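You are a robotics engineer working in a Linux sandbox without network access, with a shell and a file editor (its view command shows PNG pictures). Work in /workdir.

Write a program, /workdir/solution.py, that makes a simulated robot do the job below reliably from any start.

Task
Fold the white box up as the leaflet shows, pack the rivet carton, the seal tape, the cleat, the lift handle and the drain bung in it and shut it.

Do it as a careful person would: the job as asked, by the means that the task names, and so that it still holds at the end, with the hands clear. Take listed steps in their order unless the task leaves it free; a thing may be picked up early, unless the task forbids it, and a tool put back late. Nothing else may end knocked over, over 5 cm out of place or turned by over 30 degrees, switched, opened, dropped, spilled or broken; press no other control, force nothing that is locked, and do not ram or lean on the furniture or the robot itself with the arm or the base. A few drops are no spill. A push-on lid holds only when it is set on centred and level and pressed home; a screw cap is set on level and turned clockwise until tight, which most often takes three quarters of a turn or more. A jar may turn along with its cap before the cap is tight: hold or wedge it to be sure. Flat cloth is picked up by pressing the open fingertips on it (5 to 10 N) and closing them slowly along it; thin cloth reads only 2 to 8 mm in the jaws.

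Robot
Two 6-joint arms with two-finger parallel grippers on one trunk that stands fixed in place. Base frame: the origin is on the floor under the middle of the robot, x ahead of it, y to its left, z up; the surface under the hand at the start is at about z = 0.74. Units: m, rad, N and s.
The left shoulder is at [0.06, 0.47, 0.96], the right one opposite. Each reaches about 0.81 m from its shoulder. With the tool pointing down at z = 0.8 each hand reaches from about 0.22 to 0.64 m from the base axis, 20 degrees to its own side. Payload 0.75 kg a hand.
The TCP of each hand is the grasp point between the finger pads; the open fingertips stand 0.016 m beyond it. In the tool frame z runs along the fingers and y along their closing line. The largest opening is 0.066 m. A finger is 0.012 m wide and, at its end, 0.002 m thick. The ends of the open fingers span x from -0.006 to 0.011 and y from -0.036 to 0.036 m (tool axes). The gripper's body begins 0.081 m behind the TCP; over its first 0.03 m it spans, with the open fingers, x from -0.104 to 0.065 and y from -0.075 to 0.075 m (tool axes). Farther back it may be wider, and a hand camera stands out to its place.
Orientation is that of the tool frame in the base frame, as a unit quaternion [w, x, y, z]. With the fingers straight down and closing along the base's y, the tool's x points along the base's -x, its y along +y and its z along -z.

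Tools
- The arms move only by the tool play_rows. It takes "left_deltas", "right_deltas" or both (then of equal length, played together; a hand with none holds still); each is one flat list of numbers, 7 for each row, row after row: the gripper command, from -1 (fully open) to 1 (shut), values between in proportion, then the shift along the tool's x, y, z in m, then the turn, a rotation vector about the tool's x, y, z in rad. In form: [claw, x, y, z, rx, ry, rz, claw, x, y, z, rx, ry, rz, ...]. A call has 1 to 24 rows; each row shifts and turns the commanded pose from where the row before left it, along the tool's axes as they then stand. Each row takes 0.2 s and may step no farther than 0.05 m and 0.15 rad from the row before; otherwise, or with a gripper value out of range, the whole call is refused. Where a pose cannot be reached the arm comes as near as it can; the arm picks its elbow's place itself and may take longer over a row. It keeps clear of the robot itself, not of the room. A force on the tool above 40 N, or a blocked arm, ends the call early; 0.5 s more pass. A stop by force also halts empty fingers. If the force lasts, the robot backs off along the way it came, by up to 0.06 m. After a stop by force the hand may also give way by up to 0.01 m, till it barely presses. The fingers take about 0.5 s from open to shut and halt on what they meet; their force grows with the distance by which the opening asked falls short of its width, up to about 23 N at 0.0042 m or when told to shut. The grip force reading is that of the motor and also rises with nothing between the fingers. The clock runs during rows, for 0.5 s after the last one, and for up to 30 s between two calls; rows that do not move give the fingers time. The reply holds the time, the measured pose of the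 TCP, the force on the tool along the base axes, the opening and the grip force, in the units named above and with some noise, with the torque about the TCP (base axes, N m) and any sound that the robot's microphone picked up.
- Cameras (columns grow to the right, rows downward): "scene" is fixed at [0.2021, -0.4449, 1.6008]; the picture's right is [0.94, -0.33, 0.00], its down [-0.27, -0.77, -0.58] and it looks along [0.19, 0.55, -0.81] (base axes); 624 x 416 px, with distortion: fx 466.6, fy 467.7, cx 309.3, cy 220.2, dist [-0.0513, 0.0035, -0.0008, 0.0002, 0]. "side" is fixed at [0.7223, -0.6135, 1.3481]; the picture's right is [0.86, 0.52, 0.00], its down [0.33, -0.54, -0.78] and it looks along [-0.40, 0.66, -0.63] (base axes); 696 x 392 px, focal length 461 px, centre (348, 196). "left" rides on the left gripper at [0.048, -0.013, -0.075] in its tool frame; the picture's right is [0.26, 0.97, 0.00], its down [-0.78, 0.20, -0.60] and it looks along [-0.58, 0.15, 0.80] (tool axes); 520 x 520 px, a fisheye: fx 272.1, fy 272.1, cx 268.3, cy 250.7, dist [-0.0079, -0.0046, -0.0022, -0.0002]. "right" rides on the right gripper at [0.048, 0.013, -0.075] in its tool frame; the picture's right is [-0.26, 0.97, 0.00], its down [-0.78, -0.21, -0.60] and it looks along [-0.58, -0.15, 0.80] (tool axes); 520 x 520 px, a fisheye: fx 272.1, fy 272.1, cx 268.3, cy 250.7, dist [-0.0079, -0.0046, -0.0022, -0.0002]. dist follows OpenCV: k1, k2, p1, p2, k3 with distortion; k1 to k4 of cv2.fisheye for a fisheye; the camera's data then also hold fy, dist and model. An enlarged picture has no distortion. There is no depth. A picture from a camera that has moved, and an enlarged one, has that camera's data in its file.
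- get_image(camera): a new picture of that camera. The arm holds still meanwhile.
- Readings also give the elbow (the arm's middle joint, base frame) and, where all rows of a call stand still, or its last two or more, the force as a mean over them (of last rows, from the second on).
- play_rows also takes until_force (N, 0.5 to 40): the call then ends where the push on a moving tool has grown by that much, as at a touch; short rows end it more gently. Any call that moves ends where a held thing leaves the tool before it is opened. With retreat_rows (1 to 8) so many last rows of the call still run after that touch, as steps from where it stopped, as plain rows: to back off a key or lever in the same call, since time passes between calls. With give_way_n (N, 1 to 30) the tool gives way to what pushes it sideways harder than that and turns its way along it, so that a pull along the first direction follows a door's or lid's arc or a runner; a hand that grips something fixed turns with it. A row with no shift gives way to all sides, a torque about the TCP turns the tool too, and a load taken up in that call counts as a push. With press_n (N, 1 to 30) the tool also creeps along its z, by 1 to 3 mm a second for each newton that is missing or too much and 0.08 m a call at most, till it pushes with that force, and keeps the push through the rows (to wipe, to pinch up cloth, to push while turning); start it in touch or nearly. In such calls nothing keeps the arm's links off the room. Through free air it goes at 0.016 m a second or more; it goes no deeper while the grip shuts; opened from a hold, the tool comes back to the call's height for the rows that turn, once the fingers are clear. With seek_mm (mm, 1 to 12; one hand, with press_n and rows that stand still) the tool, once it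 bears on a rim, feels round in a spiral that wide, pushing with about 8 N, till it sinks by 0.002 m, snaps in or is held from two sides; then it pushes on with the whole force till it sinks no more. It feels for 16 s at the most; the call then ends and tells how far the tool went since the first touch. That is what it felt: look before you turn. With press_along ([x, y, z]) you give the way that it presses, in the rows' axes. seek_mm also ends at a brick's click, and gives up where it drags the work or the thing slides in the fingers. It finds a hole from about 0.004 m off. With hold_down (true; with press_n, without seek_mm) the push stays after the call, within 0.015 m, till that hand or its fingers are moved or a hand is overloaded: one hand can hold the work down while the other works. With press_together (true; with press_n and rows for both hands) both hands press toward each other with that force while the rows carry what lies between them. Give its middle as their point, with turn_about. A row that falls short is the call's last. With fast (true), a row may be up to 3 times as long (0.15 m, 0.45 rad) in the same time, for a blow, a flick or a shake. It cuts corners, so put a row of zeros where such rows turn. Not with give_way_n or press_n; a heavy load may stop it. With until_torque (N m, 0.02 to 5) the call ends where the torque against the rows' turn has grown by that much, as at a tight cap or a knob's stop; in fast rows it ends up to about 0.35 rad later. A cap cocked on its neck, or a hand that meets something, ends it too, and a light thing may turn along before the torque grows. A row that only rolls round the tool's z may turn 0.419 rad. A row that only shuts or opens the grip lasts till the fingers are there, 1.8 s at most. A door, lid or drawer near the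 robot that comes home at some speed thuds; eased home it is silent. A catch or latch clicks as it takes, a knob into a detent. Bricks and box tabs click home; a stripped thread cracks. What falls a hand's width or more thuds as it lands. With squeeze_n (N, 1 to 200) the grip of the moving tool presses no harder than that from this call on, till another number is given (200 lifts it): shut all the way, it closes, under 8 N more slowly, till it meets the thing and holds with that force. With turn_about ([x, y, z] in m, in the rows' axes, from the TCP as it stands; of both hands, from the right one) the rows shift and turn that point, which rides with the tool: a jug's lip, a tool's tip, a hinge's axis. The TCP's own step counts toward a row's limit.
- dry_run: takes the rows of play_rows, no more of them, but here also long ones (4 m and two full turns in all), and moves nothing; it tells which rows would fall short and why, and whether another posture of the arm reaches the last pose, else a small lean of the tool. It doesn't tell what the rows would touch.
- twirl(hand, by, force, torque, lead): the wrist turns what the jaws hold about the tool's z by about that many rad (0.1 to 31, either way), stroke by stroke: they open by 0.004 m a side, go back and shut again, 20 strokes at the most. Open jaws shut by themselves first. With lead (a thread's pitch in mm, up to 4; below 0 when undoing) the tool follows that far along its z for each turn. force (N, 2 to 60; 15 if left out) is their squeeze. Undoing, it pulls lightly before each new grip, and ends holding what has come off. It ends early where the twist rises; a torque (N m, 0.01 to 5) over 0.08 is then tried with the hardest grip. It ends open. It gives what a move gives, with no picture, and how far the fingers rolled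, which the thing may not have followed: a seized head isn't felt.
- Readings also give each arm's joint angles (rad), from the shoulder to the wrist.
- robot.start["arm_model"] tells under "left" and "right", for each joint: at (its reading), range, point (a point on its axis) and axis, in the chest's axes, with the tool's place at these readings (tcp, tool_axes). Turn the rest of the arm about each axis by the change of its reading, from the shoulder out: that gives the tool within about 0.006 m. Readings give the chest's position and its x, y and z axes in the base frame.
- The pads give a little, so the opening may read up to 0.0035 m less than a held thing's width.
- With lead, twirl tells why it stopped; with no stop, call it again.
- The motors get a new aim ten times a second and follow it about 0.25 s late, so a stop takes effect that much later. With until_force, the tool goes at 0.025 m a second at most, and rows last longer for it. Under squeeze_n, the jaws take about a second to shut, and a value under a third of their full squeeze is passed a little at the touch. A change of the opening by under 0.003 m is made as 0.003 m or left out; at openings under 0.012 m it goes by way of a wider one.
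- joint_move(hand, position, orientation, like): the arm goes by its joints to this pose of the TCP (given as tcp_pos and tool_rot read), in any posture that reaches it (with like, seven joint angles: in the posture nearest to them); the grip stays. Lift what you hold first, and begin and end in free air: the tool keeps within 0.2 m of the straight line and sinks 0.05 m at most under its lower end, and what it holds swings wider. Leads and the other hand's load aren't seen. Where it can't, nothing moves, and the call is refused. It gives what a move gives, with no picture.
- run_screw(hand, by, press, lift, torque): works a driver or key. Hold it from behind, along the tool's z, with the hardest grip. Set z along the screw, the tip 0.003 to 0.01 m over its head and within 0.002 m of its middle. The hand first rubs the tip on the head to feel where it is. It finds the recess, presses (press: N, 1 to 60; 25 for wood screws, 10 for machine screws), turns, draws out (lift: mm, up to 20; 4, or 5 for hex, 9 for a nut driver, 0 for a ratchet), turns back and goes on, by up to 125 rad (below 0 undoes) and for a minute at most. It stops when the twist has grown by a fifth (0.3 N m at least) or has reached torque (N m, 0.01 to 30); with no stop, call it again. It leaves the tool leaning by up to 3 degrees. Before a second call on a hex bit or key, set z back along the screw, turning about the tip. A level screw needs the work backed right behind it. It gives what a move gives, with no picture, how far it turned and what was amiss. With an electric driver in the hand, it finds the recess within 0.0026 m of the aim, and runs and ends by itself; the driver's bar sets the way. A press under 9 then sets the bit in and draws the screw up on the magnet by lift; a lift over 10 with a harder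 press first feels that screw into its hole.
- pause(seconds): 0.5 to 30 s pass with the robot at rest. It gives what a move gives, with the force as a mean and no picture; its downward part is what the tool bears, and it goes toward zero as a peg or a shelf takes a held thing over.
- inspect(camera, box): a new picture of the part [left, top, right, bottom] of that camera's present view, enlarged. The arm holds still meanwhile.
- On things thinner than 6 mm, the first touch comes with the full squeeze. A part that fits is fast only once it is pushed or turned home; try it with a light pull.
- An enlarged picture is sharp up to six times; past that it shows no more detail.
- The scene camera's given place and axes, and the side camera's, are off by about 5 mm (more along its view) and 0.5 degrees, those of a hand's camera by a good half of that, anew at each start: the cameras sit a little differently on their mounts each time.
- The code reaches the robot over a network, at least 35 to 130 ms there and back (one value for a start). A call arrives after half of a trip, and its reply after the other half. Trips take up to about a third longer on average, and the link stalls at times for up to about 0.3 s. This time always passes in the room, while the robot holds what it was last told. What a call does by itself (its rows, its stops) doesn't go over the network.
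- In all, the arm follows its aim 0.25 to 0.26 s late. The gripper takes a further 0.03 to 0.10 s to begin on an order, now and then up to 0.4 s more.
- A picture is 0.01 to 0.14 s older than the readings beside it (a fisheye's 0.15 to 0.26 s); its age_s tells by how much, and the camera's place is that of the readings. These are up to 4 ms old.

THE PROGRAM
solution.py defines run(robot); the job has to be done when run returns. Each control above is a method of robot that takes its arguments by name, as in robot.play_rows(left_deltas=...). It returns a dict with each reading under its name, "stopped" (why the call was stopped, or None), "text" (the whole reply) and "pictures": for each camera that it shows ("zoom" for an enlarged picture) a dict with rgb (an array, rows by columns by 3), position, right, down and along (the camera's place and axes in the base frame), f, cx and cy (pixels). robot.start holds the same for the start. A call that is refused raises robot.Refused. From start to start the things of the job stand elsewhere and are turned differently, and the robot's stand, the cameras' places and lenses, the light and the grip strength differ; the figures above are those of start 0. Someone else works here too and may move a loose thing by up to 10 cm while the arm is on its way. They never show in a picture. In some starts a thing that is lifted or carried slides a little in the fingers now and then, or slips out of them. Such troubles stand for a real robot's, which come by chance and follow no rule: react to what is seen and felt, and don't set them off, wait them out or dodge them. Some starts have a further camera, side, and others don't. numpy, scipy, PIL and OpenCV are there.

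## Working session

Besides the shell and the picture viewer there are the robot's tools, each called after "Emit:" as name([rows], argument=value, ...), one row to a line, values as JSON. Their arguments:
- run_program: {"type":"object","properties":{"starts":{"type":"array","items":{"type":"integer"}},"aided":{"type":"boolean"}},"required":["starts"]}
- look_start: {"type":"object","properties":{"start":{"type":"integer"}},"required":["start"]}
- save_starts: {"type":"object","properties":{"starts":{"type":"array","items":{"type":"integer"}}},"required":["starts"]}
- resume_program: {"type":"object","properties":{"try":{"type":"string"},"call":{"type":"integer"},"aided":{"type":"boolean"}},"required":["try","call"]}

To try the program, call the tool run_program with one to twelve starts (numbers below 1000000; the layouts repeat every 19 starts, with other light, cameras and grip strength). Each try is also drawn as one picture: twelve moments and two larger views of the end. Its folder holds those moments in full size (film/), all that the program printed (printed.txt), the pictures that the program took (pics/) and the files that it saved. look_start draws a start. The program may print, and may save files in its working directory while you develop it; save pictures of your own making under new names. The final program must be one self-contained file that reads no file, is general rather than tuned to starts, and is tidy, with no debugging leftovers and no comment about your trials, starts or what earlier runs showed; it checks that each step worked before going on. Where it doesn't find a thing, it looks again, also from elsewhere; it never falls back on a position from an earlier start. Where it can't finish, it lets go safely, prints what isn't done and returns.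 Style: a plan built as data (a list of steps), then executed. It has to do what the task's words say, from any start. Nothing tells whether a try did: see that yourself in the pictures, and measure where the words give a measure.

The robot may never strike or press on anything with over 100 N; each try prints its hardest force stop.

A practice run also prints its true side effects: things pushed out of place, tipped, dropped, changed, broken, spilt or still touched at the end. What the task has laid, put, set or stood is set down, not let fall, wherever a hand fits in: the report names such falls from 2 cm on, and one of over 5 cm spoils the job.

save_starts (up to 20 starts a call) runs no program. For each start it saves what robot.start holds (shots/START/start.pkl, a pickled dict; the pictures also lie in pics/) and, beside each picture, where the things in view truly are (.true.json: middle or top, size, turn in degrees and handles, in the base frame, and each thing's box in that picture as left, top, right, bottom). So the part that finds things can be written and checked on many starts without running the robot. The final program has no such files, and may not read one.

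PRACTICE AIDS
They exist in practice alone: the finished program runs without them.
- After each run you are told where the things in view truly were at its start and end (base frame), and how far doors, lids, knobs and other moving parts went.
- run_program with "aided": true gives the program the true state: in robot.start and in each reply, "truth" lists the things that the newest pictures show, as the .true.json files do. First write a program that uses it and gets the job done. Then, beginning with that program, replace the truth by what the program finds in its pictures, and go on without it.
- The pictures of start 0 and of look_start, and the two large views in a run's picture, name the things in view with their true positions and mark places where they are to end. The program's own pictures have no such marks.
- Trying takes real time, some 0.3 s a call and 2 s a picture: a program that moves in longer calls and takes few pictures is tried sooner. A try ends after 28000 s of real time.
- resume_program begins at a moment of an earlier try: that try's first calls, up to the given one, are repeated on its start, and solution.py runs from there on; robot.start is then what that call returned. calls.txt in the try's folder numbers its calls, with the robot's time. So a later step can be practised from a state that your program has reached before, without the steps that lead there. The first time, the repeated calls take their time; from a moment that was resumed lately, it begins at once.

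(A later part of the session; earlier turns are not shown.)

Emit:
resume_program(try="runs/133_start372", call=474)

```text
start 372: the program ran to its end; ended at 856 s after 0 calls; force stops 1, the hardest at 40 N; side effects: none; picture: runs/134_start372/film.png
truly, at the start (base frame, m): white box middle [0.436, 0.242, 0.741], turned 36.0 degrees; rivet carton middle [0.559, 0.044, 0.75], turned -89.0 degrees; white box inside top [0.435, 0.244, 0.743], turned 36.0 degrees; seal tape middle [0.622, -0.07, 0.749], turned -14.0 degrees; cleat middle [0.489, -0.026, 0.749], turned 74.0 degrees; lift handle middle [0.269, 0.052, 0.75], turned -88.0 degrees; drain bung middle [0.295, -0.041, 0.75], turned -7.0 degrees; white box back wall middle [0.376, 0.324, 0.741], turned to -0.0 degrees (shut 90.0, open 0.0); white box lid middle [0.319, 0.401, 0.741], turned to 0.0 degrees (shut 90.0, open 0.0); white box left back ear middle [0.275, 0.249, 0.741], turned to 0.0 degrees (shut 90.0, open 0.0); white box right back ear middle [0.478, 0.398, 0.741], turned to 0.0 degrees (shut 90.0, open 0.0); white box left side middle [0.334, 0.168, 0.741], turned to 0.0 degrees (shut 90.0, open 0.0); white box right side middle [0.538, 0.317, 0.741], turned to 0.0 degrees (shut 90.0, open 0.0); white box left lid wing middle [0.224, 0.335, 0.741], turned to 0.0 degrees (shut 90.0, open 0.0); white box right lid wing middle [0.411, 0.472, 0.741], turned to 0.0 degrees (shut 90.0, open 0.0); white box front wall middle [0.496, 0.161, 0.741], turned to -0.0 degrees (shut 90.0, open 0.0)
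truly, at the end (base frame, m): white box middle [0.389, 0.162, 0.741], turned 16.0 degrees; rivet carton middle [0.42, 0.171, 0.753], turned 107.0 degrees; white box inside top [0.388, 0.164, 0.743], turned 16.0 degrees; seal tape middle [0.368, 0.135, 0.752], turned -29.0 degrees; cleat middle [0.489, -0.026, 0.749], turned 74.0 degrees; lift handle middle [0.264, 0.038, 0.75], turned -83.0 degrees; drain bung middle [0.295, -0.041, 0.75], turned -7.0 degrees; white box wall top middle [0.409, 0.091, 0.791], turned to 88.9 degrees (shut 90.0, open 0.0); white box inner wall middle [0.408, 0.095, 0.767], turned to 90.2 degrees (shut 90.0, open 0.0); white box front wall middle [0.41, 0.088, 0.766], turned to 89.4 degrees (shut 90.0, open 0.0); white box left side middle [0.291, 0.134, 0.766], turned to 89.5 degrees (shut 90.0, open 0.0); white box left front ear middle [0.339, 0.072, 0.766], turned to 89.6 degrees (shut 90.0, open 0.0); white box left back ear middle [0.297, 0.214, 0.766], turned to 87.0 degrees (shut 90.0, open 0.0); white box back wall middle [0.363, 0.254, 0.757], turned to 39.6 degrees (shut 90.0, open 0.0); white box right front ear middle [0.479, 0.111, 0.766], turned to 89.6 degrees (shut 90.0, open 0.0); white box right side middle [0.487, 0.19, 0.766], turned to 89.3 degrees (shut 90.0, open 0.0)
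truly, parts that move: white box back wall turns from 90 (shut) to 0 (open) degrees: -0 at the start, -1 to 40.1 on the way, 39.6 at the end; white box lid turns from 90 (shut) to 0 (open) degrees: 0 at the start, -5.5 to 13.4 on the way, 0.1 at the end; white box left back ear turns from 90 (shut) to 0 (open) degrees: 0 at the start, -31.9 to 156 on the way, 87 at the end; white box right back ear turns from 90 (shut) to 0 (open) degrees: 0 at the start, -20.2 to 152.9 on the way, 85.3 at the end; white box left side turns from 90 (shut) to 0 (open) degrees: 0 at the start, 0 to 149.6 on the way, 89.5 at the end; white box right side turns from 90 (shut) to 0 (open) degrees: 0 at the start, 0 to 145.2 on the way, 89.3 at the end; white box left lid wing turns from 90 (shut) to 0 (open) degrees: 0 at the start, -0.7 to 162.8 on the way, 92.1 at the end; white box right lid wing turns from 90 (shut) to 0 (open) degrees: 0 at the start, 0 to 164.9 on the way, 94.1 at the end
None
time: 856.1
left_tcp_pos: [0.365, 0.1464, 0.821]
left_tool_rot: [0.1, 0.611, 0.78, -0.093]
left_ft_force: [3.7, -3.8, -2.6]
left_ft_torque: [-0.05, -0.04, 0.01]
left_grip_width: 0.066
left_gripper_force: 0.1
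left_joint angles: [0.738, 0.414, 0.0, 1.874, 0.278, 0.658, -0.794]
left_elbow: [0.19, 0.3523, 1.211]
left joints allow a turn about the tool's z of: [2.269, -3.84]
stops so far: 1, the hardest at 40 N
```

Emit:
resume_program(try="runs/133_start372", call=473)

```text
start 372: the program ran to its end; ended at 854 s after 0 calls; force stops 1, the hardest at 40 N; side effects: kit tape is still touched; picture: runs/135_start372/film.png
truly, at the start (base frame, m): white box middle [0.436, 0.242, 0.741], turned 36.0 degrees; rivet carton middle [0.559, 0.044, 0.75], turned -89.0 degrees; white box inside top [0.435, 0.244, 0.743], turned 36.0 degrees; seal tape middle [0.622, -0.07, 0.749], turned -14.0 degrees; cleat middle [0.489, -0.026, 0.749], turned 74.0 degrees; lift handle middle [0.269, 0.052, 0.75], turned -88.0 degrees; drain bung middle [0.295, -0.041, 0.75], turned -7.0 degrees; white box back wall middle [0.376, 0.324, 0.741], turned to -0.0 degrees (shut 90.0, open 0.0); white box lid middle [0.319, 0.401, 0.741], turned to 0.0 degrees (shut 90.0, open 0.0); white box left back ear middle [0.275, 0.249, 0.741], turned to 0.0 degrees (shut 90.0, open 0.0); white box right back ear middle [0.478, 0.398, 0.741], turned to 0.0 degrees (shut 90.0, open 0.0); white box left side middle [0.334, 0.168, 0.741], turned to 0.0 degrees (shut 90.0, open 0.0); white box right side middle [0.538, 0.317, 0.741], turned to 0.0 degrees (shut 90.0, open 0.0); white box left lid wing middle [0.224, 0.335, 0.741], turned to 0.0 degrees (shut 90.0, open 0.0); white box right lid wing middle [0.411, 0.472, 0.741], turned to 0.0 degrees (shut 90.0, open 0.0); white box front wall middle [0.496, 0.161, 0.741], turned to -0.0 degrees (shut 90.0, open 0.0)
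truly, at the end (base frame, m): white box middle [0.385, 0.161, 0.741], turned 16.0 degrees; rivet carton middle [0.415, 0.17, 0.753], turned 106.0 degrees; white box inside top [0.385, 0.163, 0.743], turned 16.0 degrees; seal tape middle [0.366, 0.135, 0.752], turned -29.0 degrees; cleat middle [0.489, -0.026, 0.749], turned 74.0 degrees; lift handle middle [0.264, 0.038, 0.75], turned -83.0 degrees; drain bung middle [0.295, -0.041, 0.75], turned -7.0 degrees; white box inner wall middle [0.404, 0.094, 0.767], turned to 90.2 degrees (shut 90.0, open 0.0); white box front wall middle [0.406, 0.087, 0.766], turned to 89.4 degrees (shut 90.0, open 0.0); white box wall top middle [0.405, 0.09, 0.791], turned to 88.9 degrees (shut 90.0, open 0.0); white box left front ear middle [0.336, 0.071, 0.766], turned to 89.6 degrees (shut 90.0, open 0.0); white box left side middle [0.287, 0.133, 0.766], turned to 89.5 degrees (shut 90.0, open 0.0); white box left back ear middle [0.293, 0.213, 0.766], turned to 87.0 degrees (shut 90.0, open 0.0); white box right front ear middle [0.475, 0.11, 0.766], turned to 89.6 degrees (shut 90.0, open 0.0); white box back wall middle [0.359, 0.253, 0.757], turned to 39.7 degrees (shut 90.0, open 0.0); white box right side middle [0.483, 0.189, 0.766], turned to 89.3 degrees (shut 90.0, open 0.0)
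truly, parts that move: white box back wall turns from 90 (shut) to 0 (open) degrees: -0 at the start, -1 to 40.1 on the way, 39.7 at the end; white box lid turns from 90 (shut) to 0 (open) degrees: 0 at the start, -5.5 to 13.4 on the way, 0.1 at the end; white box left back ear turns from 90 (shut) to 0 (open) degrees: 0 at the start, -31.9 to 156 on the way, 87 at the end; white box right back ear turns from 90 (shut) to 0 (open) degrees: 0 at the start, -20.2 to 152.9 on the way, 85.3 at the end; white box left side turns from 90 (shut) to 0 (open) degrees: 0 at the start, 0 to 149.6 on the way, 89.5 at the end; white box right side turns from 90 (shut) to 0 (open) degrees: 0 at the start, 0 to 145.2 on the way, 89.3 at the end; white box left lid wing turns from 90 (shut) to 0 (open) degrees: 0 at the start, -0.7 to 162.8 on the way, 92.1 at the end; white box right lid wing turns from 90 (shut) to 0 (open) degrees: 0 at the start, 0 to 164.9 on the way, 94.1 at the end
stopped in row 2 (left hand): the force on the tool passed its limit at 40 N (the readings are from after the stop); the commanded pose is now the measured one
time: 853.9
left_tcp_pos: [0.3668, 0.1346, 0.7622]
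left_tool_rot: [0.095, 0.613, 0.779, -0.091]
left_ft_force: [-1.0, 0.7, 0.0]
left_ft_torque: [-0.04, -0.05, 0.03]
left_grip_width: 0.0522
left_gripper_force: 0.1
left_joint angles: [0.757, 0.576, 0.0, 1.84, 0.319, 0.541, -0.836]
left_elbow: [0.215, 0.3233, 1.179]
left joints allow a turn about the tool's z of: [2.094, -3.84]
stops so far: 1, the hardest at 40 N
stopped in row 2 (left hand): the force on the tool passed its limit at 40 N (the readings are from after the stop); the commanded pose is now the measured one
```

```bash
cd /workdir && cp /tmp/solution_132.py solution.py && sed -n '/    def pack(self/,/# -* shutting/p' dev/job.py | grep -n "print\|show\|peek\|note_" ; python3 - <<'EOF'
import pickle,re,numpy as np
F={}
for run in open('/tmp/runs.txt').read().split():
    d='runs/'+run; o=open(d+'/out.txt').read(); S=[(int(n),w) for n,w in re.findall(r'snap (\d+) (.*) t=',o)]
    L=pickle.load(open(d+'/log.pkl','rb'))
    for (a,_),(b,w) in zip(S,S[1:]):
        if w.startswith('pack'):
            F.setdefault(w,[]).append(max(np.linalg.norm(e['r'][h+'_ft_force']) for e in L if e['kind']=='move' and b-4<e['n']<=b for h in e['hands']))
for w,f in F.items(): print(w,len(f),np.percentile(f,[50,90]).round(),np.sort(f)[-4:].round())
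EOF
python3 dev/mont.py 5 380 $(for s in 374 378 381 384; do ls runs/133_start$s/pics/*_right.png | tail -1; done) $(ls runs/133_start376/pics/*_zoom.png | tail -1); ls runs/133_start376/pics | grep png | tail -22 | tr '\n' ' '
```

```text
9:            print("   plan", hand, grip, in_tray(self.box, place))
41:        show("take", hand)
45:        show("shut", hand)
57:        show("drop", hand)
pack the rivet carton 48 [10. 12.] [13. 13. 14. 14.]
pack the seal tape 48 [10. 13.] [14. 15. 15. 16.]
pack the cleat 48 [ 9. 13.] [13. 13. 13. 13.]
pack the lift handle 48 [ 9. 13.] [13. 14. 14. 14.]
pack the drain bung 48 [10. 14.] [14. 14. 14. 15.]
533_right.png 534_zoom.png 542_left.png 551_zoom.png 552_left.png 553_zoom.png 561_zoom.png 562_right.png 563_left.png 564_zoom.png 580_zoom.png 581_left.png 582_zoom.png 586_left.png 588_right.png 589_zoom.png 590_right.png 591_left.png 592_zoom.png 594_zoom.png 595_left.png 596_zoom.png 
```

View /workdir/pics/a.png

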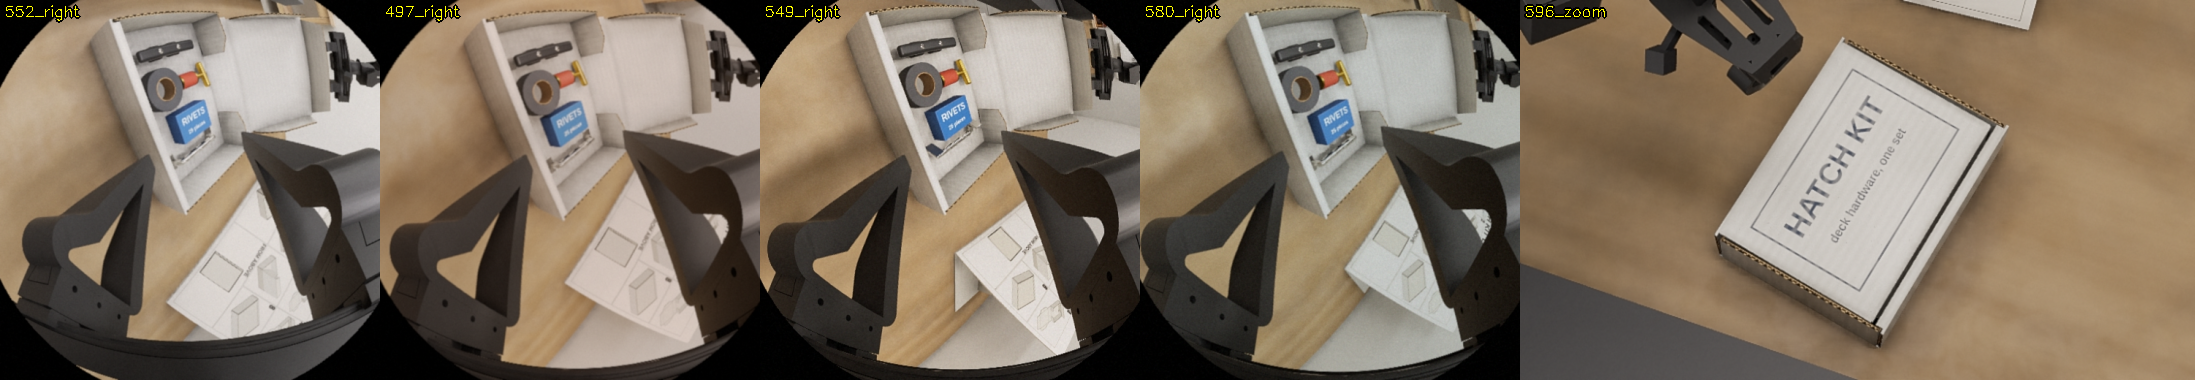

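```bash
cd /workdir && python3 - <<'EOF'
exec(open('dev/ed.py').read())
put('job','''
    def pack(self, name):
        for _ in range(8):
            if name in self.things:
                self.advance(self.things[name])
        require(name not in self.things, f"the {name} could not be held")

    def advance(self, thing):
        """Bring a thing into the box or nearer to it, if a last look shows it where it was planned for."""
        rig, missing = self.rig, f"the {thing.name} was not found"
        require(thing.t is not None or self.seek_thing(thing), missing)
        rig.ground.mark(self.loose_things())
        self.make_room(lambda box: [rig.roomiest(slot_reach(box, h, thing) for h in HANDS)], [thing])
        rig.ground.mark(self.loose_things(but=thing))
        planned, (hand, grip, place) = thing.t, Packer(rig, self.box, thing).plan()
        print("   plan", hand, grip, in_tray(self.box, place))
        hover = before_grasp(thing, planned, *grip)
        self.go_alone(hand, hover)
        if not self.sight(thing, hand, planned[:3, 3]):
            require(self.seek_thing(thing, planned[:3, 3]), missing)
            self.go_alone(hand, hover)
        if thing.align(planned):
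            self.shift(thing, hand, grip, place)

    def record(self, thing, t):
        """Keep where a thing now lies; once in the tray, it is no longer among those to pack."""
        thing.t = t
        if in_tray(self.box, t):
            del self.things[thing.name]
''')
ed('job','''        del self.taken_at[hand]
        here = rig.here(hand).but(gap=min(rig.gap(hand) + 0.007, OPEN))
''','''        del self.taken_at[hand]
        if arrived:
            self.record(thing, place)
        here = rig.here(hand).but(gap=min(rig.gap(hand) + 0.007, OPEN))
''','''        thing.t = place
        if not arrived:
''','''        if not arrived:
''','''                thing.t = self.box.t
''','''                thing.t = self.box.t
            self.record(thing, thing.t)
''')
EOF
python3 dev/final.py; diff -w /tmp/solution_132.py solution.py; cp solution.py /tmp/solution_136.py; rm -rf /tmp/dev_136; cp -r dev /tmp/dev_136
```

```text
undefined set()
unused []
2225 lines; longest 133
2032d2031
<         rig, thing = self.rig, self.things[name]
2034c2033,2040
<             require(thing.t is not None or self.seek_thing(thing), f"the {name} was not found")
---
>             if name in self.things:
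>                 self.advance(self.things[name])
>         require(name not in self.things, f"the {name} could not be held")
> 
>     def advance(self, thing):
>         """Bring a thing into the box or nearer to it, if a last look shows it where it was planned for."""
>         rig, missing = self.rig, f"the {thing.name} was not found"
>         require(thing.t is not None or self.seek_thing(thing), missing)
2042c2048
<                 require(self.seek_thing(thing, planned[:3, 3]), f"the {name} was not found")
---
>             require(self.seek_thing(thing, planned[:3, 3]), missing)
2046,2049c2052,2057
<                 if in_tray(self.box, thing.t):
<                     del self.things[name]
<                     return
<         raise Trouble(f"the {name} could not be held")
---
> 
>     def record(self, thing, t):
>         """Keep where a thing now lies; once in the tray, it is no longer among those to pack."""
>         thing.t = t
>         if in_tray(self.box, t):
>             del self.things[thing.name]
2085a2094,2095
>         if arrived:
>             self.record(thing, place)
2088d2097
<         thing.t = place
2093a2103
>             self.record(thing, thing.t)
```

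Emit:
run_program(starts=[372,377,379,380,382,385,386,389,391,394,395,421])

```text
start 372: the program ran to its end; ended at 1063 s after 571 calls; force stops 0; side effects: none; picture: runs/136_start372/film.png
truly, at the start (base frame, m): white box middle [0.436, 0.242, 0.741], turned 36.0 degrees; rivet carton middle [0.559, 0.044, 0.75], turned -89.0 degrees; white box inside top [0.435, 0.244, 0.743], turned 36.0 degrees; seal tape middle [0.622, -0.07, 0.749], turned -14.0 degrees; cleat middle [0.489, -0.026, 0.749], turned 74.0 degrees; lift handle middle [0.269, 0.052, 0.75], turned -88.0 degrees; drain bung middle [0.295, -0.041, 0.75], turned -7.0 degrees; white box back wall middle [0.376, 0.324, 0.741], turned to -0.0 degrees (shut 90.0, open 0.0); white box lid middle [0.319, 0.401, 0.741], turned to 0.0 degrees (shut 90.0, open 0.0); white box left back ear middle [0.275, 0.249, 0.741], turned to 0.0 degrees (shut 90.0, open 0.0); white box right back ear middle [0.478, 0.398, 0.741], turned to 0.0 degrees (shut 90.0, open 0.0); white box left side middle [0.334, 0.168, 0.741], turned to 0.0 degrees (shut 90.0, open 0.0); white box right side middle [0.538, 0.317, 0.741], turned to 0.0 degrees (shut 90.0, open 0.0); white box left lid wing middle [0.224, 0.335, 0.741], turned to 0.0 degrees (shut 90.0, open 0.0); white box right lid wing middle [0.411, 0.472, 0.741], turned to 0.0 degrees (shut 90.0, open 0.0); white box front wall middle [0.496, 0.161, 0.741], turned to -0.0 degrees (shut 90.0, open 0.0)
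truly, at the end (base frame, m): white box middle [0.428, 0.156, 0.741], turned 8.0 degrees; rivet carton middle [0.459, 0.155, 0.753], turned 99.0 degrees; white box inside top [0.428, 0.158, 0.743], turned 8.0 degrees; seal tape middle [0.412, 0.129, 0.752], turned 143.0 degrees; cleat middle [0.364, 0.146, 0.752], turned 99.0 degrees; lift handle middle [0.497, 0.171, 0.753], turned 96.0 degrees; drain bung middle [0.404, 0.183, 0.753], turned 97.0 degrees; horn rocker middle [0.37, -0.398, 0.759], turned -92.0 degrees; lamp rocker middle [0.37, -0.342, 0.759], turned -88.0 degrees; lamp rocker middle [0.37, -0.286, 0.759], turned -94.0 degrees; main switch grip middle [0.455, -0.388, 0.756], turned -96.0 degrees; lamp rocker middle [0.37, -0.23, 0.759], turned -87.0 degrees; power outlet barrel middle [0.455, -0.32, 0.76], turned -90.0 degrees; white box left back ear middle [0.345, 0.219, 0.766], turned to 89.4 degrees (shut 90.0, open 0.0); voltmeter middle [0.455, -0.245, 0.754], turned -86.0 degrees; white box back wall middle [0.418, 0.233, 0.766], turned to 87.5 degrees (shut 90.0, open 0.0)
truly, parts that move: white box back wall turns from 90 (shut) to 0 (open) degrees: -0 at the start, -1.1 to 90.5 on the way, 87.5 at the end; white box lid turns from 90 (shut) to 0 (open) degrees: 0 at the start, -5.6 to 93.1 on the way, 93.1 at the end; white box left back ear turns from 90 (shut) to 0 (open) degrees: 0 at the start, -31 to 154.9 on the way, 89.4 at the end; white box right back ear turns from 90 (shut) to 0 (open) degrees: 0 at the start, -22.7 to 152.5 on the way, 90 at the end; white box left side turns from 90 (shut) to 0 (open) degrees: 0 at the start, 0 to 149.4 on the way, 89.7 at the end; white box right side turns from 90 (shut) to 0 (open)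 degrees: 0 at the start, -0.1 to 146.2 on the way, 89.7 at the end; white box left lid wing turns from 90 (shut) to 0 (open) degrees: 0 at the start, -0.3 to 162.5 on the way, 92.5 at the end; white box right lid wing turns from 90 (shut) to 0 (open) degrees: 0 at the start, 0 to 165.3 on the way, 93.7 at the end
Done: find the blank and the things
Done: fold the far side up
Done: fold the near side up
Done: fold the near back ear in
Done: fold the far back ear in
Done: fold the far front ear in
Done: fold the near front ear in
Done: raise the front wall
Done: roll the inner wall over
Done: press the tabs home
Done: lift the lid off the table
Done: fold the far wing
Done: crease the far wing
Done: fold the near wing
Done: crease the near wing
Done: fold the flap
Done: bring the tray near the things
Done: pack the rivet carton
Done: pack the seal tape
Done: pack the cleat
Done: pack the lift handle
Done: pack the drain bung
Done: shut the lid
Done: take the hands away

start 377: the program ran to its end; ended at 984 s after 563 calls; force stops 0; side effects: none; picture: runs/136_start377/film.png
truly, at the start (base frame, m): white box middle [0.38, 0.1, 0.741], turned -15.0 degrees; rivet carton middle [0.636, -0.178, 0.75], turned 83.0 degrees; white box inside top [0.38, 0.102, 0.743], turned -15.0 degrees; seal tape middle [0.312, -0.163, 0.749], turned -89.0 degrees; cleat middle [0.502, -0.126, 0.749], turned 120.0 degrees; lift handle middle [0.607, -0.09, 0.75], turned 157.0 degrees; drain bung middle [0.421, -0.116, 0.75], turned 7.0 degrees; white box back wall middle [0.406, 0.198, 0.741], turned to -0.0 degrees (shut 90.0, open 0.0); white box left side middle [0.258, 0.132, 0.741], turned to 0.0 degrees (shut 90.0, open 0.0); white box right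 side middle [0.502, 0.068, 0.741], turned to 0.0 degrees (shut 90.0, open 0.0); white box left back ear middle [0.284, 0.23, 0.741], turned to 0.0 degrees (shut 90.0, open 0.0); white box right back ear middle [0.527, 0.165, 0.741], turned to 0.0 degrees (shut 90.0, open 0.0); white box front wall middle [0.354, 0.002, 0.741], turned to -0.0 degrees (shut 90.0, open 0.0); white box lid middle [0.43, 0.291, 0.741], turned to 0.0 degrees (shut 90.0, open 0.0); lamp rocker middle [0.37, -0.33, 0.759], turned -87.0 degrees; white box inner wall middle [0.34, -0.051, 0.741], turned to -0.0 degrees (shut 90.0, open 0.0)
truly, at the end (base frame, m): white box middle [0.345, 0.083, 0.741], turned -12.0 degrees; rivet carton middle [0.372, 0.075, 0.753], turned 78.0 degrees; white box inside top [0.346, 0.084, 0.743], turned -12.0 degrees; seal tape middle [0.318, 0.062, 0.752], turned -31.0 degrees; cleat middle [0.282, 0.092, 0.752], turned 79.0 degrees; lift handle middle [0.409, 0.067, 0.753], turned -102.0 degrees; drain bung middle [0.335, 0.111, 0.753], turned 80.0 degrees; lamp rocker middle [0.37, -0.386, 0.759], turned -94.0 degrees; lamp rocker middle [0.37, -0.442, 0.759], turned -88.0 degrees; lamp rocker middle [0.37, -0.33, 0.759], turned -87.0 degrees; horn rocker middle [0.37, -0.498, 0.759], turned -92.0 degrees; power outlet barrel middle [0.455, -0.42, 0.76], turned -90.0 degrees; voltmeter middle [0.455, -0.345, 0.754], turned -86.0 degrees; main switch grip middle [0.455, -0.488, 0.756], turned -96.0 degrees; cube relay middle [0.53, -0.421, 0.758], turned -93.0 degrees; white box left back ear middle [0.289, 0.17, 0.766], turned to 89.4 degrees (shut 90.0, open 0.0)
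truly, parts that move: white box back wall turns from 90 (shut) to 0 (open) degrees: -0 at the start, -1 to 90.5 on the way, 87.5 at the end; white box left side turns from 90 (shut) to 0 (open) degrees: 0 at the start, 0 to 151.1 on the way, 89.8 at the end; white box right side turns from 90 (shut) to 0 (open) degrees: 0 at the start, 0 to 147.9 on the way, 89.7 at the end; white box left back ear turns from 90 (shut) to 0 (open) degrees: 0 at the start, -37.7 to 154.2 on the way, 89.4 at the end; white box right back ear turns from 90 (shut) to 0 (open) degrees: 0 at the start, -27.7 to 155.3 on the way, 90.1 at the end; white box front wall turns from 90 (shut) to 0 (open) degrees: -0 at the start, -2.4 to 90.6 on the way, 89.4 at the end; white box lid turns from 90 (shut) to 0 (open) degrees: 0 at the start, -4.6 to 94.2 on the way, 94.2 at the end; white box inner wall turns from 90 (shut) to 0 (open) degrees: -0 at the start, -0 to 110 on the way, 87.7 at the end
Done: find the blank and the things
Done: fold the far side up
Done: fold the near side up
Done: fold the near back ear in
Done: fold the far back ear in
Done: fold the far front ear in
Done: fold the near front ear in
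Done: raise the front wall
Done: roll the inner wall over
Done: press the tabs home
Done: lift the lid off the table
Done: fold the far wing
Done: crease the far wing
Done: fold the near wing
Done: crease the near wing
Done: fold the flap
Done: bring the tray near the things
Done: pack the rivet carton (attempt 2)
Done: pack the seal tape
Done: pack the cleat
Done: pack the lift handle
Done: pack the drain bung
Done: shut the lid
Done: take the hands away

start 379: the program ran to its end; ended at 932 s after 531 calls; force stops 0; side effects: none; picture: runs/136_start379/film.png
truly, at the start (base frame, m): white box middle [0.362, 0.187, 0.741], turned 16.0 degrees; rivet carton middle [0.283, -0.16, 0.75], turned -20.0 degrees; white box inside top [0.362, 0.188, 0.743], turned 16.0 degrees; seal tape middle [0.555, -0.169, 0.749], turned 166.0 degrees; cleat middle [0.403, -0.036, 0.749], turned -156.0 degrees; lift handle middle [0.431, -0.117, 0.75], turned -31.0 degrees; drain bung middle [0.292, -0.063, 0.75], turned 0.0 degrees; white box front wall middle [0.391, 0.089, 0.741], turned to -0.0 degrees (shut 90.0, open 0.0); white box wall top middle [0.399, 0.063, 0.741], turned to -0.0 degrees (shut 90.0, open 0.0); white box right side middle [0.484, 0.222, 0.741], turned to 0.0 degrees (shut 90.0, open 0.0); white box back wall middle [0.334, 0.284, 0.741], turned to -0.0 degrees (shut 90.0, open 0.0); white box inner wall middle [0.407, 0.036, 0.741], turned to -0.0 degrees (shut 90.0, open 0.0); white box right front ear middle [0.512, 0.124, 0.741], turned to -0.0 degrees (shut 90.0, open 0.0); white box left side middle [0.241, 0.151, 0.741], turned to 0.0 degrees (shut 90.0, open 0.0); lamp rocker middle [0.37, -0.33, 0.759], turned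 -87.0 degrees; white box left front ear middle [0.27, 0.053, 0.741], turned to -0.0 degrees (shut 90.0, open 0.0)
truly, at the end (base frame, m): white box middle [0.339, 0.123, 0.741], turned 4.0 degrees; white box inside top [0.339, 0.125, 0.743], turned 4.0 degrees; seal tape middle [0.317, 0.097, 0.752], turned -158.0 degrees; cleat middle [0.275, 0.115, 0.752], turned -85.0 degrees; lamp rocker middle [0.37, -0.386, 0.759], turned -94.0 degrees; lamp rocker middle [0.37, -0.442, 0.759], turned -88.0 degrees; lamp rocker middle [0.37, -0.33, 0.759], turned -87.0 degrees; horn rocker middle [0.37, -0.498, 0.759], turned -92.0 degrees; power outlet barrel middle [0.455, -0.42, 0.76], turned -90.0 degrees; voltmeter middle [0.455, -0.345, 0.754], turned -86.0 degrees; main switch grip middle [0.455, -0.488, 0.756], turned -96.0 degrees; white box left back ear middle [0.26, 0.191, 0.766], turned to 89.4 degrees (shut 90.0, open 0.0); white box back wall middle [0.334, 0.201, 0.766], turned to 87.6 degrees (shut 90.0, open 0.0); cube relay middle [0.53, -0.421, 0.758], turned -93.0 degrees; cube relay middle [0.53, -0.355, 0.758], turned -85.0 degrees; white box right back ear middle [0.408, 0.202, 0.766], turned to 89.4 degrees (shut 90.0, open 0.0)
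truly, parts that move: white box front wall turns from 90 (shut) to 0 (open) degrees: -0 at the start, -1.7 to 90.6 on the way, 89.4 at the end; white box wall top turns from 90 (shut) to 0 (open) degrees: -0 at the start, -0.1 to 97.3 on the way, 89.9 at the end; white box right side turns from 90 (shut) to 0 (open) degrees: 0 at the start, 0 to 149 on the way, 89.8 at the end; white box back wall turns from 90 (shut) to 0 (open) degrees: -0 at the start, -1 to 90.5 on the way, 87.6 at the end; white box inner wall turns from 90 (shut) to 0 (open) degrees: -0 at the start, -0 to 109.3 on the way, 89.3 at the end; white box right front ear turns from 90 (shut) to 0 (open) degrees: -0 at the start, -29.7 to 153.8 on the way, 89.6 at the end; white box left side turns from 90 (shut) to 0 (open) degrees: 0 at the start, 0 to 151.9 on the way, 89.7 at the end; white box left front ear turns from 90 (shut) to 0 (open) degrees: -0 at the start, -40.1 to 153.1 on the way, 89.6 at the end
Done: find the blank and the things
Done: fold the far side up
Done: fold the near side up
Done: fold the near back ear in
Done: fold the far back ear in
Done: fold the far front ear in
Done: fold the near front ear in
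Done: raise the front wall
Done: roll the inner wall over
Done: press the tabs home
Done: lift the lid off the table
Done: fold the far wing
Done: crease the far wing
Done: fold the near wing
Done: crease the near wing
Done: fold the flap
Done: bring the tray near the things
Done: pack the rivet carton
Done: pack the seal tape
Done: pack the cleat
Done: pack the lift handle
Done: pack the drain bung
Done: shut the lid
Done: take the hands away

start 380: the program ran to its end; ended at 931 s after 525 calls; force stops 0; side effects: none; picture: runs/136_start380/film.png
truly, at the start (base frame, m): white box middle [0.323, 0.141, 0.741], turned -16.0 degrees; rivet carton middle [0.587, -0.137, 0.75], turned -1.0 degrees; white box inside top [0.323, 0.143, 0.743], turned -16.0 degrees; seal tape middle [0.674, -0.138, 0.749], turned 147.0 degrees; cleat middle [0.443, -0.148, 0.749], turned -155.0 degrees; lift handle middle [0.492, -0.263, 0.75], turned 152.0 degrees; drain bung middle [0.324, -0.156, 0.75], turned 24.0 degrees; lamp rocker middle [0.37, -0.33, 0.759], turned -87.0 degrees; voltmeter middle [0.455, -0.345, 0.754], turned -86.0 degrees; white box front wall middle [0.295, 0.044, 0.741], turned to -0.0 degrees (shut 90.0, open 0.0); lamp rocker middle [0.37, -0.386, 0.759], turned -94.0 degrees; white box right side middle [0.444, 0.106, 0.741], turned to 0.0 degrees (shut 90.0, open 0.0); white box wall top middle [0.287, 0.017, 0.741], turned to -0.0 degrees (shut 90.0, open 0.0); white box right front ear middle [0.415, 0.007, 0.741], turned to -0.0 degrees (shut 90.0, open 0.0); cube relay middle [0.53, -0.355, 0.758], turned -85.0 degrees; white box inner wall middle [0.279, -0.009, 0.741], turned to -0.0 degrees (shut 90.0, open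 0.0)
truly, at the end (base frame, m): white box middle [0.356, 0.068, 0.741], turned -5.0 degrees; rivet carton middle [0.386, 0.065, 0.753], turned 85.0 degrees; white box inside top [0.356, 0.07, 0.743], turned -5.0 degrees; seal tape middle [0.328, 0.046, 0.752], turned 164.0 degrees; cleat middle [0.291, 0.076, 0.752], turned -94.0 degrees; lift handle middle [0.424, 0.061, 0.753], turned 85.0 degrees; drain bung middle [0.336, 0.101, 0.753], turned 85.0 degrees; lamp rocker middle [0.37, -0.386, 0.759], turned -94.0 degrees; lamp rocker middle [0.37, -0.442, 0.759], turned -88.0 degrees; lamp rocker middle [0.37, -0.33, 0.759], turned -87.0 degrees; horn rocker middle [0.37, -0.498, 0.759], turned -92.0 degrees; power outlet barrel middle [0.455, -0.42, 0.76], turned -90.0 degrees; voltmeter middle [0.455, -0.345, 0.754], turned -86.0 degrees; main switch grip middle [0.455, -0.488, 0.756], turned -96.0 degrees; cube relay middle [0.53, -0.421, 0.758], turned -93.0 degrees; cube relay middle [0.53, -0.355, 0.758], turned -85.0 degrees
truly, parts that move: white box front wall turns from 90 (shut) to 0 (open) degrees: -0 at the start, -2.2 to 90.9 on the way, 89.4 at the end; white box right side turns from 90 (shut) to 0 (open) degrees: 0 at the start, 0 to 146.7 on the way, 89.7 at the end; white box wall top turns from 90 (shut) to 0 (open) degrees: -0 at the start, -0.1 to 97.3 on the way, 88.4 at the end; white box right front ear turns from 90 (shut) to 0 (open) degrees: -0 at the start, -23.8 to 153.3 on the way, 89.6 at the end; white box inner wall turns from 90 (shut) to 0 (open) degrees: -0 at the start, -0 to 110.9 on the way, 90.8 at the end; white box left lid wing turns from 90 (shut) to 0 (open) degrees: 0 at the start, 0 to 162.7 on the way, 92.2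 at the end; white box lid flap turns from 90 (shut) to 0 (open) degrees: 0 at the start, -11.8 to 117.7 on the way, 86.5 at the end; white box back wall turns from 90 (shut) to 0 (open) degrees: -0 at the start, -1 to 90.5 on the way, 87.5 at the end
Done: find the blank and the things
Done: fold the far side up
Done: fold the near side up
Done: fold the near back ear in
Done: fold the far back ear in
Done: fold the far front ear in
Done: fold the near front ear in
Done: raise the front wall
Done: roll the inner wall over
Done: press the tabs home
Done: lift the lid off the table
Done: fold the far wing
Done: crease the far wing
Done: fold the near wing
Done: crease the near wing (attempt 2)
Done: fold the flap
Done: bring the tray near the things
Done: pack the rivet carton
Done: pack the seal tape
Done: pack the cleat
Done: pack the lift handle
Done: pack the drain bung
Done: shut the lid
Done: take the hands away

start 382: the program ran to its end; ended at 925 s after 512 calls; force stops 0; side effects: none; picture: runs/136_start382/film.png
truly, at the start (base frame, m): white box middle [0.385, 0.121, 0.741], turned -11.0 degrees; rivet carton middle [0.479, -0.116, 0.75], turned 160.0 degrees; white box inside top [0.386, 0.123, 0.743], turned -11.0 degrees; seal tape middle [0.472, -0.257, 0.749], turned -120.0 degrees; cleat middle [0.575, -0.063, 0.749], turned 158.0 degrees; lift handle middle [0.625, -0.219, 0.75], turned -1.0 degrees; drain bung middle [0.357, -0.17, 0.75], turned 26.0 degrees; voltmeter middle [0.455, -0.345, 0.754], turned -86.0 degrees; lamp rocker middle [0.37, -0.33, 0.759], turned -87.0 degrees; lamp rocker middle [0.37, -0.386, 0.759], turned -94.0 degrees; cube relay middle [0.53, -0.355, 0.758], turned -85.0 degrees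; power outlet barrel middle [0.455, -0.42, 0.76], turned -90.0 degrees; cube relay middle [0.53, -0.421, 0.758], turned -93.0 degrees; lamp rocker middle [0.37, -0.442, 0.759], turned -88.0 degrees; main switch grip middle [0.455, -0.488, 0.756], turned -96.0 degrees; horn rocker middle [0.37, -0.498, 0.759], turned -92.0 degrees
truly, at the end (base frame, m): white box middle [0.356, 0.064, 0.741], turned -10.0 degrees; rivet carton middle [0.386, 0.061, 0.753], turned -99.0 degrees; white box inside top [0.357, 0.066, 0.743], turned -10.0 degrees; seal tape middle [0.335, 0.047, 0.752], turned 103.0 degrees; cleat middle [0.294, 0.075, 0.752], turned -100.0 degrees; lift handle middle [0.422, 0.053, 0.753], turned 80.0 degrees; drain bung middle [0.341, 0.098, 0.759], turned 81.0 degrees; lamp rocker middle [0.37, -0.386, 0.759], turned -94.0 degrees; lamp rocker middle [0.37, -0.442, 0.759], turned -88.0 degrees; lamp rocker middle [0.37, -0.33, 0.759], turned -87.0 degrees; horn rocker middle [0.37, -0.498, 0.759], turned -92.0 degrees; power outlet barrel middle [0.455, -0.42, 0.76], turned -90.0 degrees; voltmeter middle [0.455, -0.345, 0.754], turned -86.0 degrees; main switch grip middle [0.455, -0.488, 0.756], turned -96.0 degrees; cube relay middle [0.53, -0.421, 0.758], turned -93.0 degrees; cube relay middle [0.53, -0.355, 0.758], turned -85.0 degrees
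truly, parts that move: white box left lid wing turns from 90 (shut) to 0 (open) degrees: 0 at the start, 0 to 165.7 on the way, 93.9 at the end; white box lid flap turns from 90 (shut) to 0 (open) degrees: 0 at the start, -15.6 to 117.4 on the way, 86.1 at the end; white box back wall turns from 90 (shut) to 0 (open) degrees: -0 at the start, -1 to 90.5 on the way, 87.5 at the end; white box lid turns from 90 (shut) to 0 (open) degrees: 0 at the start, -8.4 to 93.6 on the way, 93.6 at the end; white box left back ear turns from 90 (shut) to 0 (open) degrees: 0 at the start, -32.2 to 155 on the way, 86.3 at the end; white box right back ear turns from 90 (shut) to 0 (open) degrees: 0 at the start, -29.6 to 154.2 on the way, 90.1 at the end; white box left side turns from 90 (shut) to 0 (open) degrees: 0 at the start, 0 to 149.6 on the way, 89.7 at the end; white box right lid wing turns from 90 (shut) to 0 (open) degrees: 0 at the start, 0 to 163.7 on the way, 93.3 at the end
Done: find the blank and the things
Done: fold the far side up
Done: fold the near side up
Done: fold the near back ear in
Done: fold the far back ear in
Done: fold the far front ear in
Done: fold the near front ear in
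Done: raise the front wall
Done: roll the inner wall over
Done: press the tabs home
Done: lift the lid off the table
Done: fold the far wing
Done: crease the far wing
Done: fold the near wing
Done: crease the near wing
Done: fold the flap
Done: bring the tray near the things
Done: pack the rivet carton
Done: pack the seal tape
Done: pack the cleat
Done: pack the lift handle
Done: pack the drain bung
Done: shut the lid
Done: take the hands away

start 385: the program ran to its end; ended at 1035 s after 583 calls; force stops 0; side effects: none; picture: runs/136_start385/film.png
truly, at the start (base frame, m): white box middle [0.388, 0.142, 0.741], turned -21.0 degrees; rivet carton middle [0.361, -0.146, 0.75], turned 108.0 degrees; white box inside top [0.389, 0.144, 0.743], turned -21.0 degrees; seal tape middle [0.649, -0.194, 0.749], turned -98.0 degrees; cleat middle [0.51, -0.297, 0.749], turned 33.0 degrees; lift handle middle [0.499, -0.057, 0.75], turned 178.0 degrees; drain bung middle [0.538, -0.183, 0.75], turned 31.0 degrees; lamp rocker middle [0.42, -0.38, 0.759], turned -87.0 degrees; white box front wall middle [0.352, 0.048, 0.741], turned to -0.0 degrees (shut 90.0, open 0.0); voltmeter middle [0.505, -0.395, 0.754], turned -86.0 degrees; white box left side middle [0.27, 0.187, 0.741], turned to 0.0 degrees (shut 90.0, open 0.0); white box left front ear middle [0.234, 0.091, 0.741], turned to -0.0 degrees (shut 90.0, open 0.0); white box wall top middle [0.342, 0.022, 0.741], turned to -0.0 degrees (shut 90.0, open 0.0); lamp rocker middle [0.42, -0.436, 0.759], turned -94.0 degrees; white box inner wall middle [0.333, -0.004, 0.741], turned to -0.0 degrees (shut 90.0, open 0.0); cube relay middle [0.58, -0.405, 0.758], turned -85.0 degrees
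truly, at the end (base frame, m): white box middle [0.37, 0.07, 0.741], turned -13.0 degrees; rivet carton middle [0.398, 0.061, 0.753], turned 77.0 degrees; white box inside top [0.37, 0.072, 0.743], turned -13.0 degrees; seal tape middle [0.34, 0.05, 0.752], turned -39.0 degrees; cleat middle [0.307, 0.082, 0.752], turned 76.0 degrees; lift handle middle [0.436, 0.054, 0.753], turned -104.0 degrees; drain bung middle [0.353, 0.105, 0.753], turned 77.0 degrees; lamp rocker middle [0.42, -0.38, 0.759], turned -87.0 degrees; lamp rocker middle [0.42, -0.436, 0.759], turned -94.0 degrees; lamp rocker middle [0.42, -0.492, 0.759], turned -88.0 degrees; horn rocker middle [0.42, -0.548, 0.759], turned -92.0 degrees; voltmeter middle [0.505, -0.395, 0.754], turned -86.0 degrees; power outlet barrel middle [0.505, -0.47, 0.76], turned -90.0 degrees; main switch grip middle [0.505, -0.538, 0.756], turned -96.0 degrees; white box left back ear middle [0.315, 0.159, 0.766], turned to 89.4 degrees (shut 90.0, open 0.0); cube relay middle [0.58, -0.405, 0.758], turned -85.0 degrees
truly, parts that move: white box front wall turns from 90 (shut) to 0 (open) degrees: -0 at the start, -2.1 to 90.6 on the way, 89.4 at the end; white box left side turns from 90 (shut) to 0 (open) degrees: 0 at the start, 0 to 149.2 on the way, 90 at the end; white box left front ear turns from 90 (shut) to 0 (open) degrees: -0 at the start, -30.3 to 154.7 on the way, 89.6 at the end; white box wall top turns from 90 (shut) to 0 (open) degrees: -0 at the start, -0.1 to 97.4 on the way, 88.9 at the end; white box inner wall turns from 90 (shut) to 0 (open) degrees: -0 at the start, -0 to 110.3 on the way, 90.2 at the end; white box left lid wing turns from 90 (shut) to 0 (open) degrees: 0 at the start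, 0 to 166.3 on the way, 96.5 at the end; white box left back ear turns from 90 (shut) to 0 (open) degrees: 0 at the start, -30.7 to 154.9 on the way, 89.4 at the end; white box lid turns from 90 (shut) to 0 (open) degrees: 0 at the start, -7.7 to 94.1 on the way, 94.1 at the end
Done: find the blank and the things
Done: fold the far side up
Done: fold the near side up
Done: fold the near back ear in
Done: fold the far back ear in
Done: fold the far front ear in
Done: fold the near front ear in
Done: raise the front wall
Done: roll the inner wall over
Done: press the tabs home
Done: lift the lid off the table
Done: fold the far wing
Done: crease the far wing
Done: fold the near wing
Done: crease the near wing (attempt 3)
Done: fold the flap
Done: bring the tray near the things
Done: pack the rivet carton
Done: pack the seal tape
Done: pack the cleat
Done: pack the lift handle
Done: pack the drain bung
Done: shut the lid
Done: take the hands away

start 386: the program ran to its end; ended at 922 s after 524 calls; force stops 0; side effects: none; picture: runs/136_start386/film.png
truly, at the start (base frame, m): white box middle [0.401, 0.099, 0.741], turned 8.0 degrees; rivet carton middle [0.508, -0.193, 0.75], turned 93.0 degrees; white box inside top [0.401, 0.1, 0.743], turned 8.0 degrees; seal tape middle [0.632, -0.188, 0.749], turned -16.0 degrees; cleat middle [0.434, -0.168, 0.749], turned -54.0 degrees; lift handle middle [0.326, -0.335, 0.75], turned -167.0 degrees; drain bung middle [0.342, -0.162, 0.75], turned -19.0 degrees; white box left side middle [0.276, 0.082, 0.741], turned to 0.0 degrees (shut 90.0, open 0.0); white box left front ear middle [0.29, -0.019, 0.741], turned to -0.0 degrees (shut 90.0, open 0.0); lamp rocker middle [0.37, -0.43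, 0.759], turned -87.0 degrees; white box left back ear middle [0.263, 0.182, 0.741], turned to 0.0 degrees (shut 90.0, open 0.0); white box front wall middle [0.414, -0.002, 0.741], turned to -0.0 degrees (shut 90.0, open 0.0); white box wall top middle [0.418, -0.029, 0.741], turned to -0.0 degrees (shut 90.0, open 0.0); white box inner wall middle [0.422, -0.056, 0.741], turned to -0.0 degrees (shut 90.0, open 0.0); white box back wall middle [0.388, 0.199, 0.741], turned to -0.0 degrees (shut 90.0, open 0.0); voltmeter middle [0.455, -0.445, 0.754], turned -86.0 degrees
truly, at the end (base frame, m): white box middle [0.352, 0.082, 0.741], turned -8.0 degrees; rivet carton middle [0.382, 0.075, 0.753], turned 83.0 degrees; white box inside top [0.352, 0.084, 0.743], turned -8.0 degrees; seal tape middle [0.328, 0.065, 0.752], turned 50.0 degrees; cleat middle [0.289, 0.09, 0.752], turned -97.0 degrees; lift handle middle [0.419, 0.075, 0.753], turned 82.0 degrees; drain bung middle [0.339, 0.117, 0.758], turned 83.0 degrees; lamp rocker middle [0.37, -0.43, 0.759], turned -87.0 degrees; lamp rocker middle [0.37, -0.486, 0.759], turned -94.0 degrees; lamp rocker middle [0.37, -0.542, 0.759], turned -88.0 degrees; voltmeter middle [0.455, -0.445, 0.754], turned -86.0 degrees; power outlet barrel middle [0.455, -0.52, 0.76], turned -90.0 degrees; horn rocker middle [0.37, -0.598, 0.759], turned -92.0 degrees; cube relay middle [0.53, -0.455, 0.758], turned -85.0 degrees; main switch grip middle [0.455, -0.588, 0.756], turned -96.0 degrees; white box left back ear middle [0.289, 0.165, 0.766], turned to 89.4 degrees (shut 90.0, open 0.0)
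truly, parts that move: white box left side turns from 90 (shut) to 0 (open) degrees: 0 at the start, 0 to 149.5 on the way, 89.4 at the end; white box left front ear turns from 90 (shut) to 0 (open) degrees: -0 at the start, -31.4 to 152.7 on the way, 89.6 at the end; white box left back ear turns from 90 (shut) to 0 (open) degrees: 0 at the start, -31.8 to 154.8 on the way, 89.4 at the end; white box front wall turns from 90 (shut) to 0 (open) degrees: -0 at the start, -1.2 to 90.6 on the way, 89.4 at the end; white box wall top turns from 90 (shut) to 0 (open) degrees: -0 at the start, -0.1 to 97.3 on the way, 90.2 at the end; white box inner wall turns from 90 (shut) to 0 (open) degrees: -0 at the start, -0 to 110 on the way, 89 at the end; white box back wall turns from 90 (shut) to 0 (open) degrees: -0 at the start, -1.1 to 90.5 on the way, 87.5 at the end; white box lid flap turns from 90 (shut) to 0 (open) degrees: 0 at the start, -11 to 116.9 on the way, 86.2 at the end
Done: find the blank and the things
Done: fold the far side up
Done: fold the near side up
Done: fold the near back ear in
Done: fold the far back ear in
Done: fold the far front ear in
Done: fold the near front ear in
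Done: raise the front wall
Done: roll the inner wall over
Done: press the tabs home
Done: lift the lid off the table
Done: fold the far wing
Done: crease the far wing
Done: fold the near wing
Done: crease the near wing
Done: fold the flap
Done: bring the tray near the things
Done: pack the rivet carton
Done: pack the seal tape
Done: pack the cleat
Done: pack the lift handle
Done: pack the drain bung
Done: shut the lid
Done: take the hands away

start 389: the program ran to its end; ended at 1025 s after 584 calls; force stops 0; side effects: none; picture: runs/136_start389/film.png
truly, at the start (base frame, m): white box middle [0.275, 0.279, 0.741], turned -27.0 degrees; rivet carton middle [0.364, -0.12, 0.75], turned 20.0 degrees; white box inside top [0.276, 0.28, 0.743], turned -27.0 degrees; seal tape middle [0.525, -0.033, 0.749], turned 166.0 degrees; cleat middle [0.623, 0.073, 0.749], turned -3.0 degrees; lift handle middle [0.476, 0.068, 0.75], turned 15.0 degrees; drain bung middle [0.353, 0.027, 0.75], turned 4.0 degrees; lamp rocker middle [0.32, -0.18, 0.759], turned -87.0 degrees; white box right front ear middle [0.342, 0.13, 0.741], turned to -0.0 degrees (shut 90.0, open 0.0); white box inner wall middle [0.205, 0.139, 0.741], turned to -0.0 degrees (shut 90.0, open 0.0); voltmeter middle [0.405, -0.195, 0.754], turned -86.0 degrees; lamp rocker middle [0.32, -0.236, 0.759], turned -94.0 degrees; white box back wall middle [0.321, 0.369, 0.741], turned to -0.0 degrees (shut 90.0, open 0.0); white box wall top middle [0.217, 0.163, 0.741], turned to -0.0 degrees (shut 90.0, open 0.0); white box right back ear middle [0.433, 0.312, 0.741], turned to 0.0 degrees (shut 90.0, open 0.0); white box lid middle [0.364, 0.455, 0.741], turned to 0.0 degrees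 (shut 90.0, open 0.0)
truly, at the end (base frame, m): white box middle [0.3, 0.204, 0.741], turned -4.0 degrees; rivet carton middle [0.33, 0.203, 0.753], turned -93.0 degrees; white box inside top [0.3, 0.206, 0.743], turned -4.0 degrees; seal tape middle [0.274, 0.181, 0.752], turned -130.0 degrees; cleat middle [0.237, 0.21, 0.752], turned -92.0 degrees; lift handle middle [0.365, 0.2, 0.753], turned 87.0 degrees; drain bung middle [0.277, 0.241, 0.753], turned -93.0 degrees; horn rocker middle [0.32, -0.348, 0.759], turned -92.0 degrees; lamp rocker middle [0.32, -0.292, 0.759], turned -88.0 degrees; main switch grip middle [0.405, -0.338, 0.756], turned -96.0 degrees; lamp rocker middle [0.32, -0.236, 0.759], turned -94.0 degrees; white box left back ear middle [0.231, 0.282, 0.766], turned to 89.4 degrees (shut 90.0, open 0.0); white box back wall middle [0.305, 0.282, 0.766], turned to 87.5 degrees (shut 90.0, open 0.0); power outlet barrel middle [0.405, -0.27, 0.76], turned -90.0 degrees; white box lid middle [0.301, 0.212, 0.788], turned to 94.1 degrees (shut 90.0, open 0.0); white box right back ear middle [0.379, 0.273, 0.766], turned to 89.4 degrees (shut 90.0, open 0.0)
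truly, parts that move: white box right front ear turns from 90 (shut) to 0 (open) degrees: -0 at the start, -28.1 to 151.9 on the way, 89.6 at the end; white box inner wall turns from 90 (shut) to 0 (open) degrees: -0 at the start, -0 to 109.2 on the way, 89.2 at the end; white box back wall turns from 90 (shut) to 0 (open) degrees: -0 at the start, -1.5 to 90.5 on the way, 87.5 at the end; white box wall top turns from 90 (shut) to 0 (open) degrees: -0 at the start, -0.1 to 97.4 on the way, 90 at the end; white box right back ear turns from 90 (shut) to 0 (open) degrees: 0 at the start, -28.5 to 152.1 on the way, 89.4 at the end; white box lid turns from 90 (shut) to 0 (open) degrees: 0 at the start, -5 to 94.1 on the way, 94.1 at the end; white box left back ear turns from 90 (shut) to 0 (open) degrees: 0 at the start, -39.1 to 155.6 on the way, 89.4 at the end; white box left lid wing turns from 90 (shut) to 0 (open) degrees: 0 at the start, 0 to 166.7 on the way, 94.9 at the end
Done: find the blank and the things
Done: fold the far side up
Done: fold the near side up
Done: fold the near back ear in
Done: fold the far back ear in
Done: fold the far front ear in
Done: fold the near front ear in
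Done: raise the front wall
Done: roll the inner wall over
Done: press the tabs home
Done: lift the lid off the table
Done: fold the far wing
Done: crease the far wing
Done: fold the near wing
Done: crease the near wing
Done: fold the flap
Done: bring the tray near the things
Done: pack the rivet carton
Done: pack the seal tape
Done: pack the cleat
Done: pack the lift handle
Done: pack the drain bung
Done: shut the lid (attempt 2)
Done: take the hands away

start 391: the program ran to its end; ended at 271 s after 129 calls; force stops 0; side effects: none; picture: runs/136_start391/film.png
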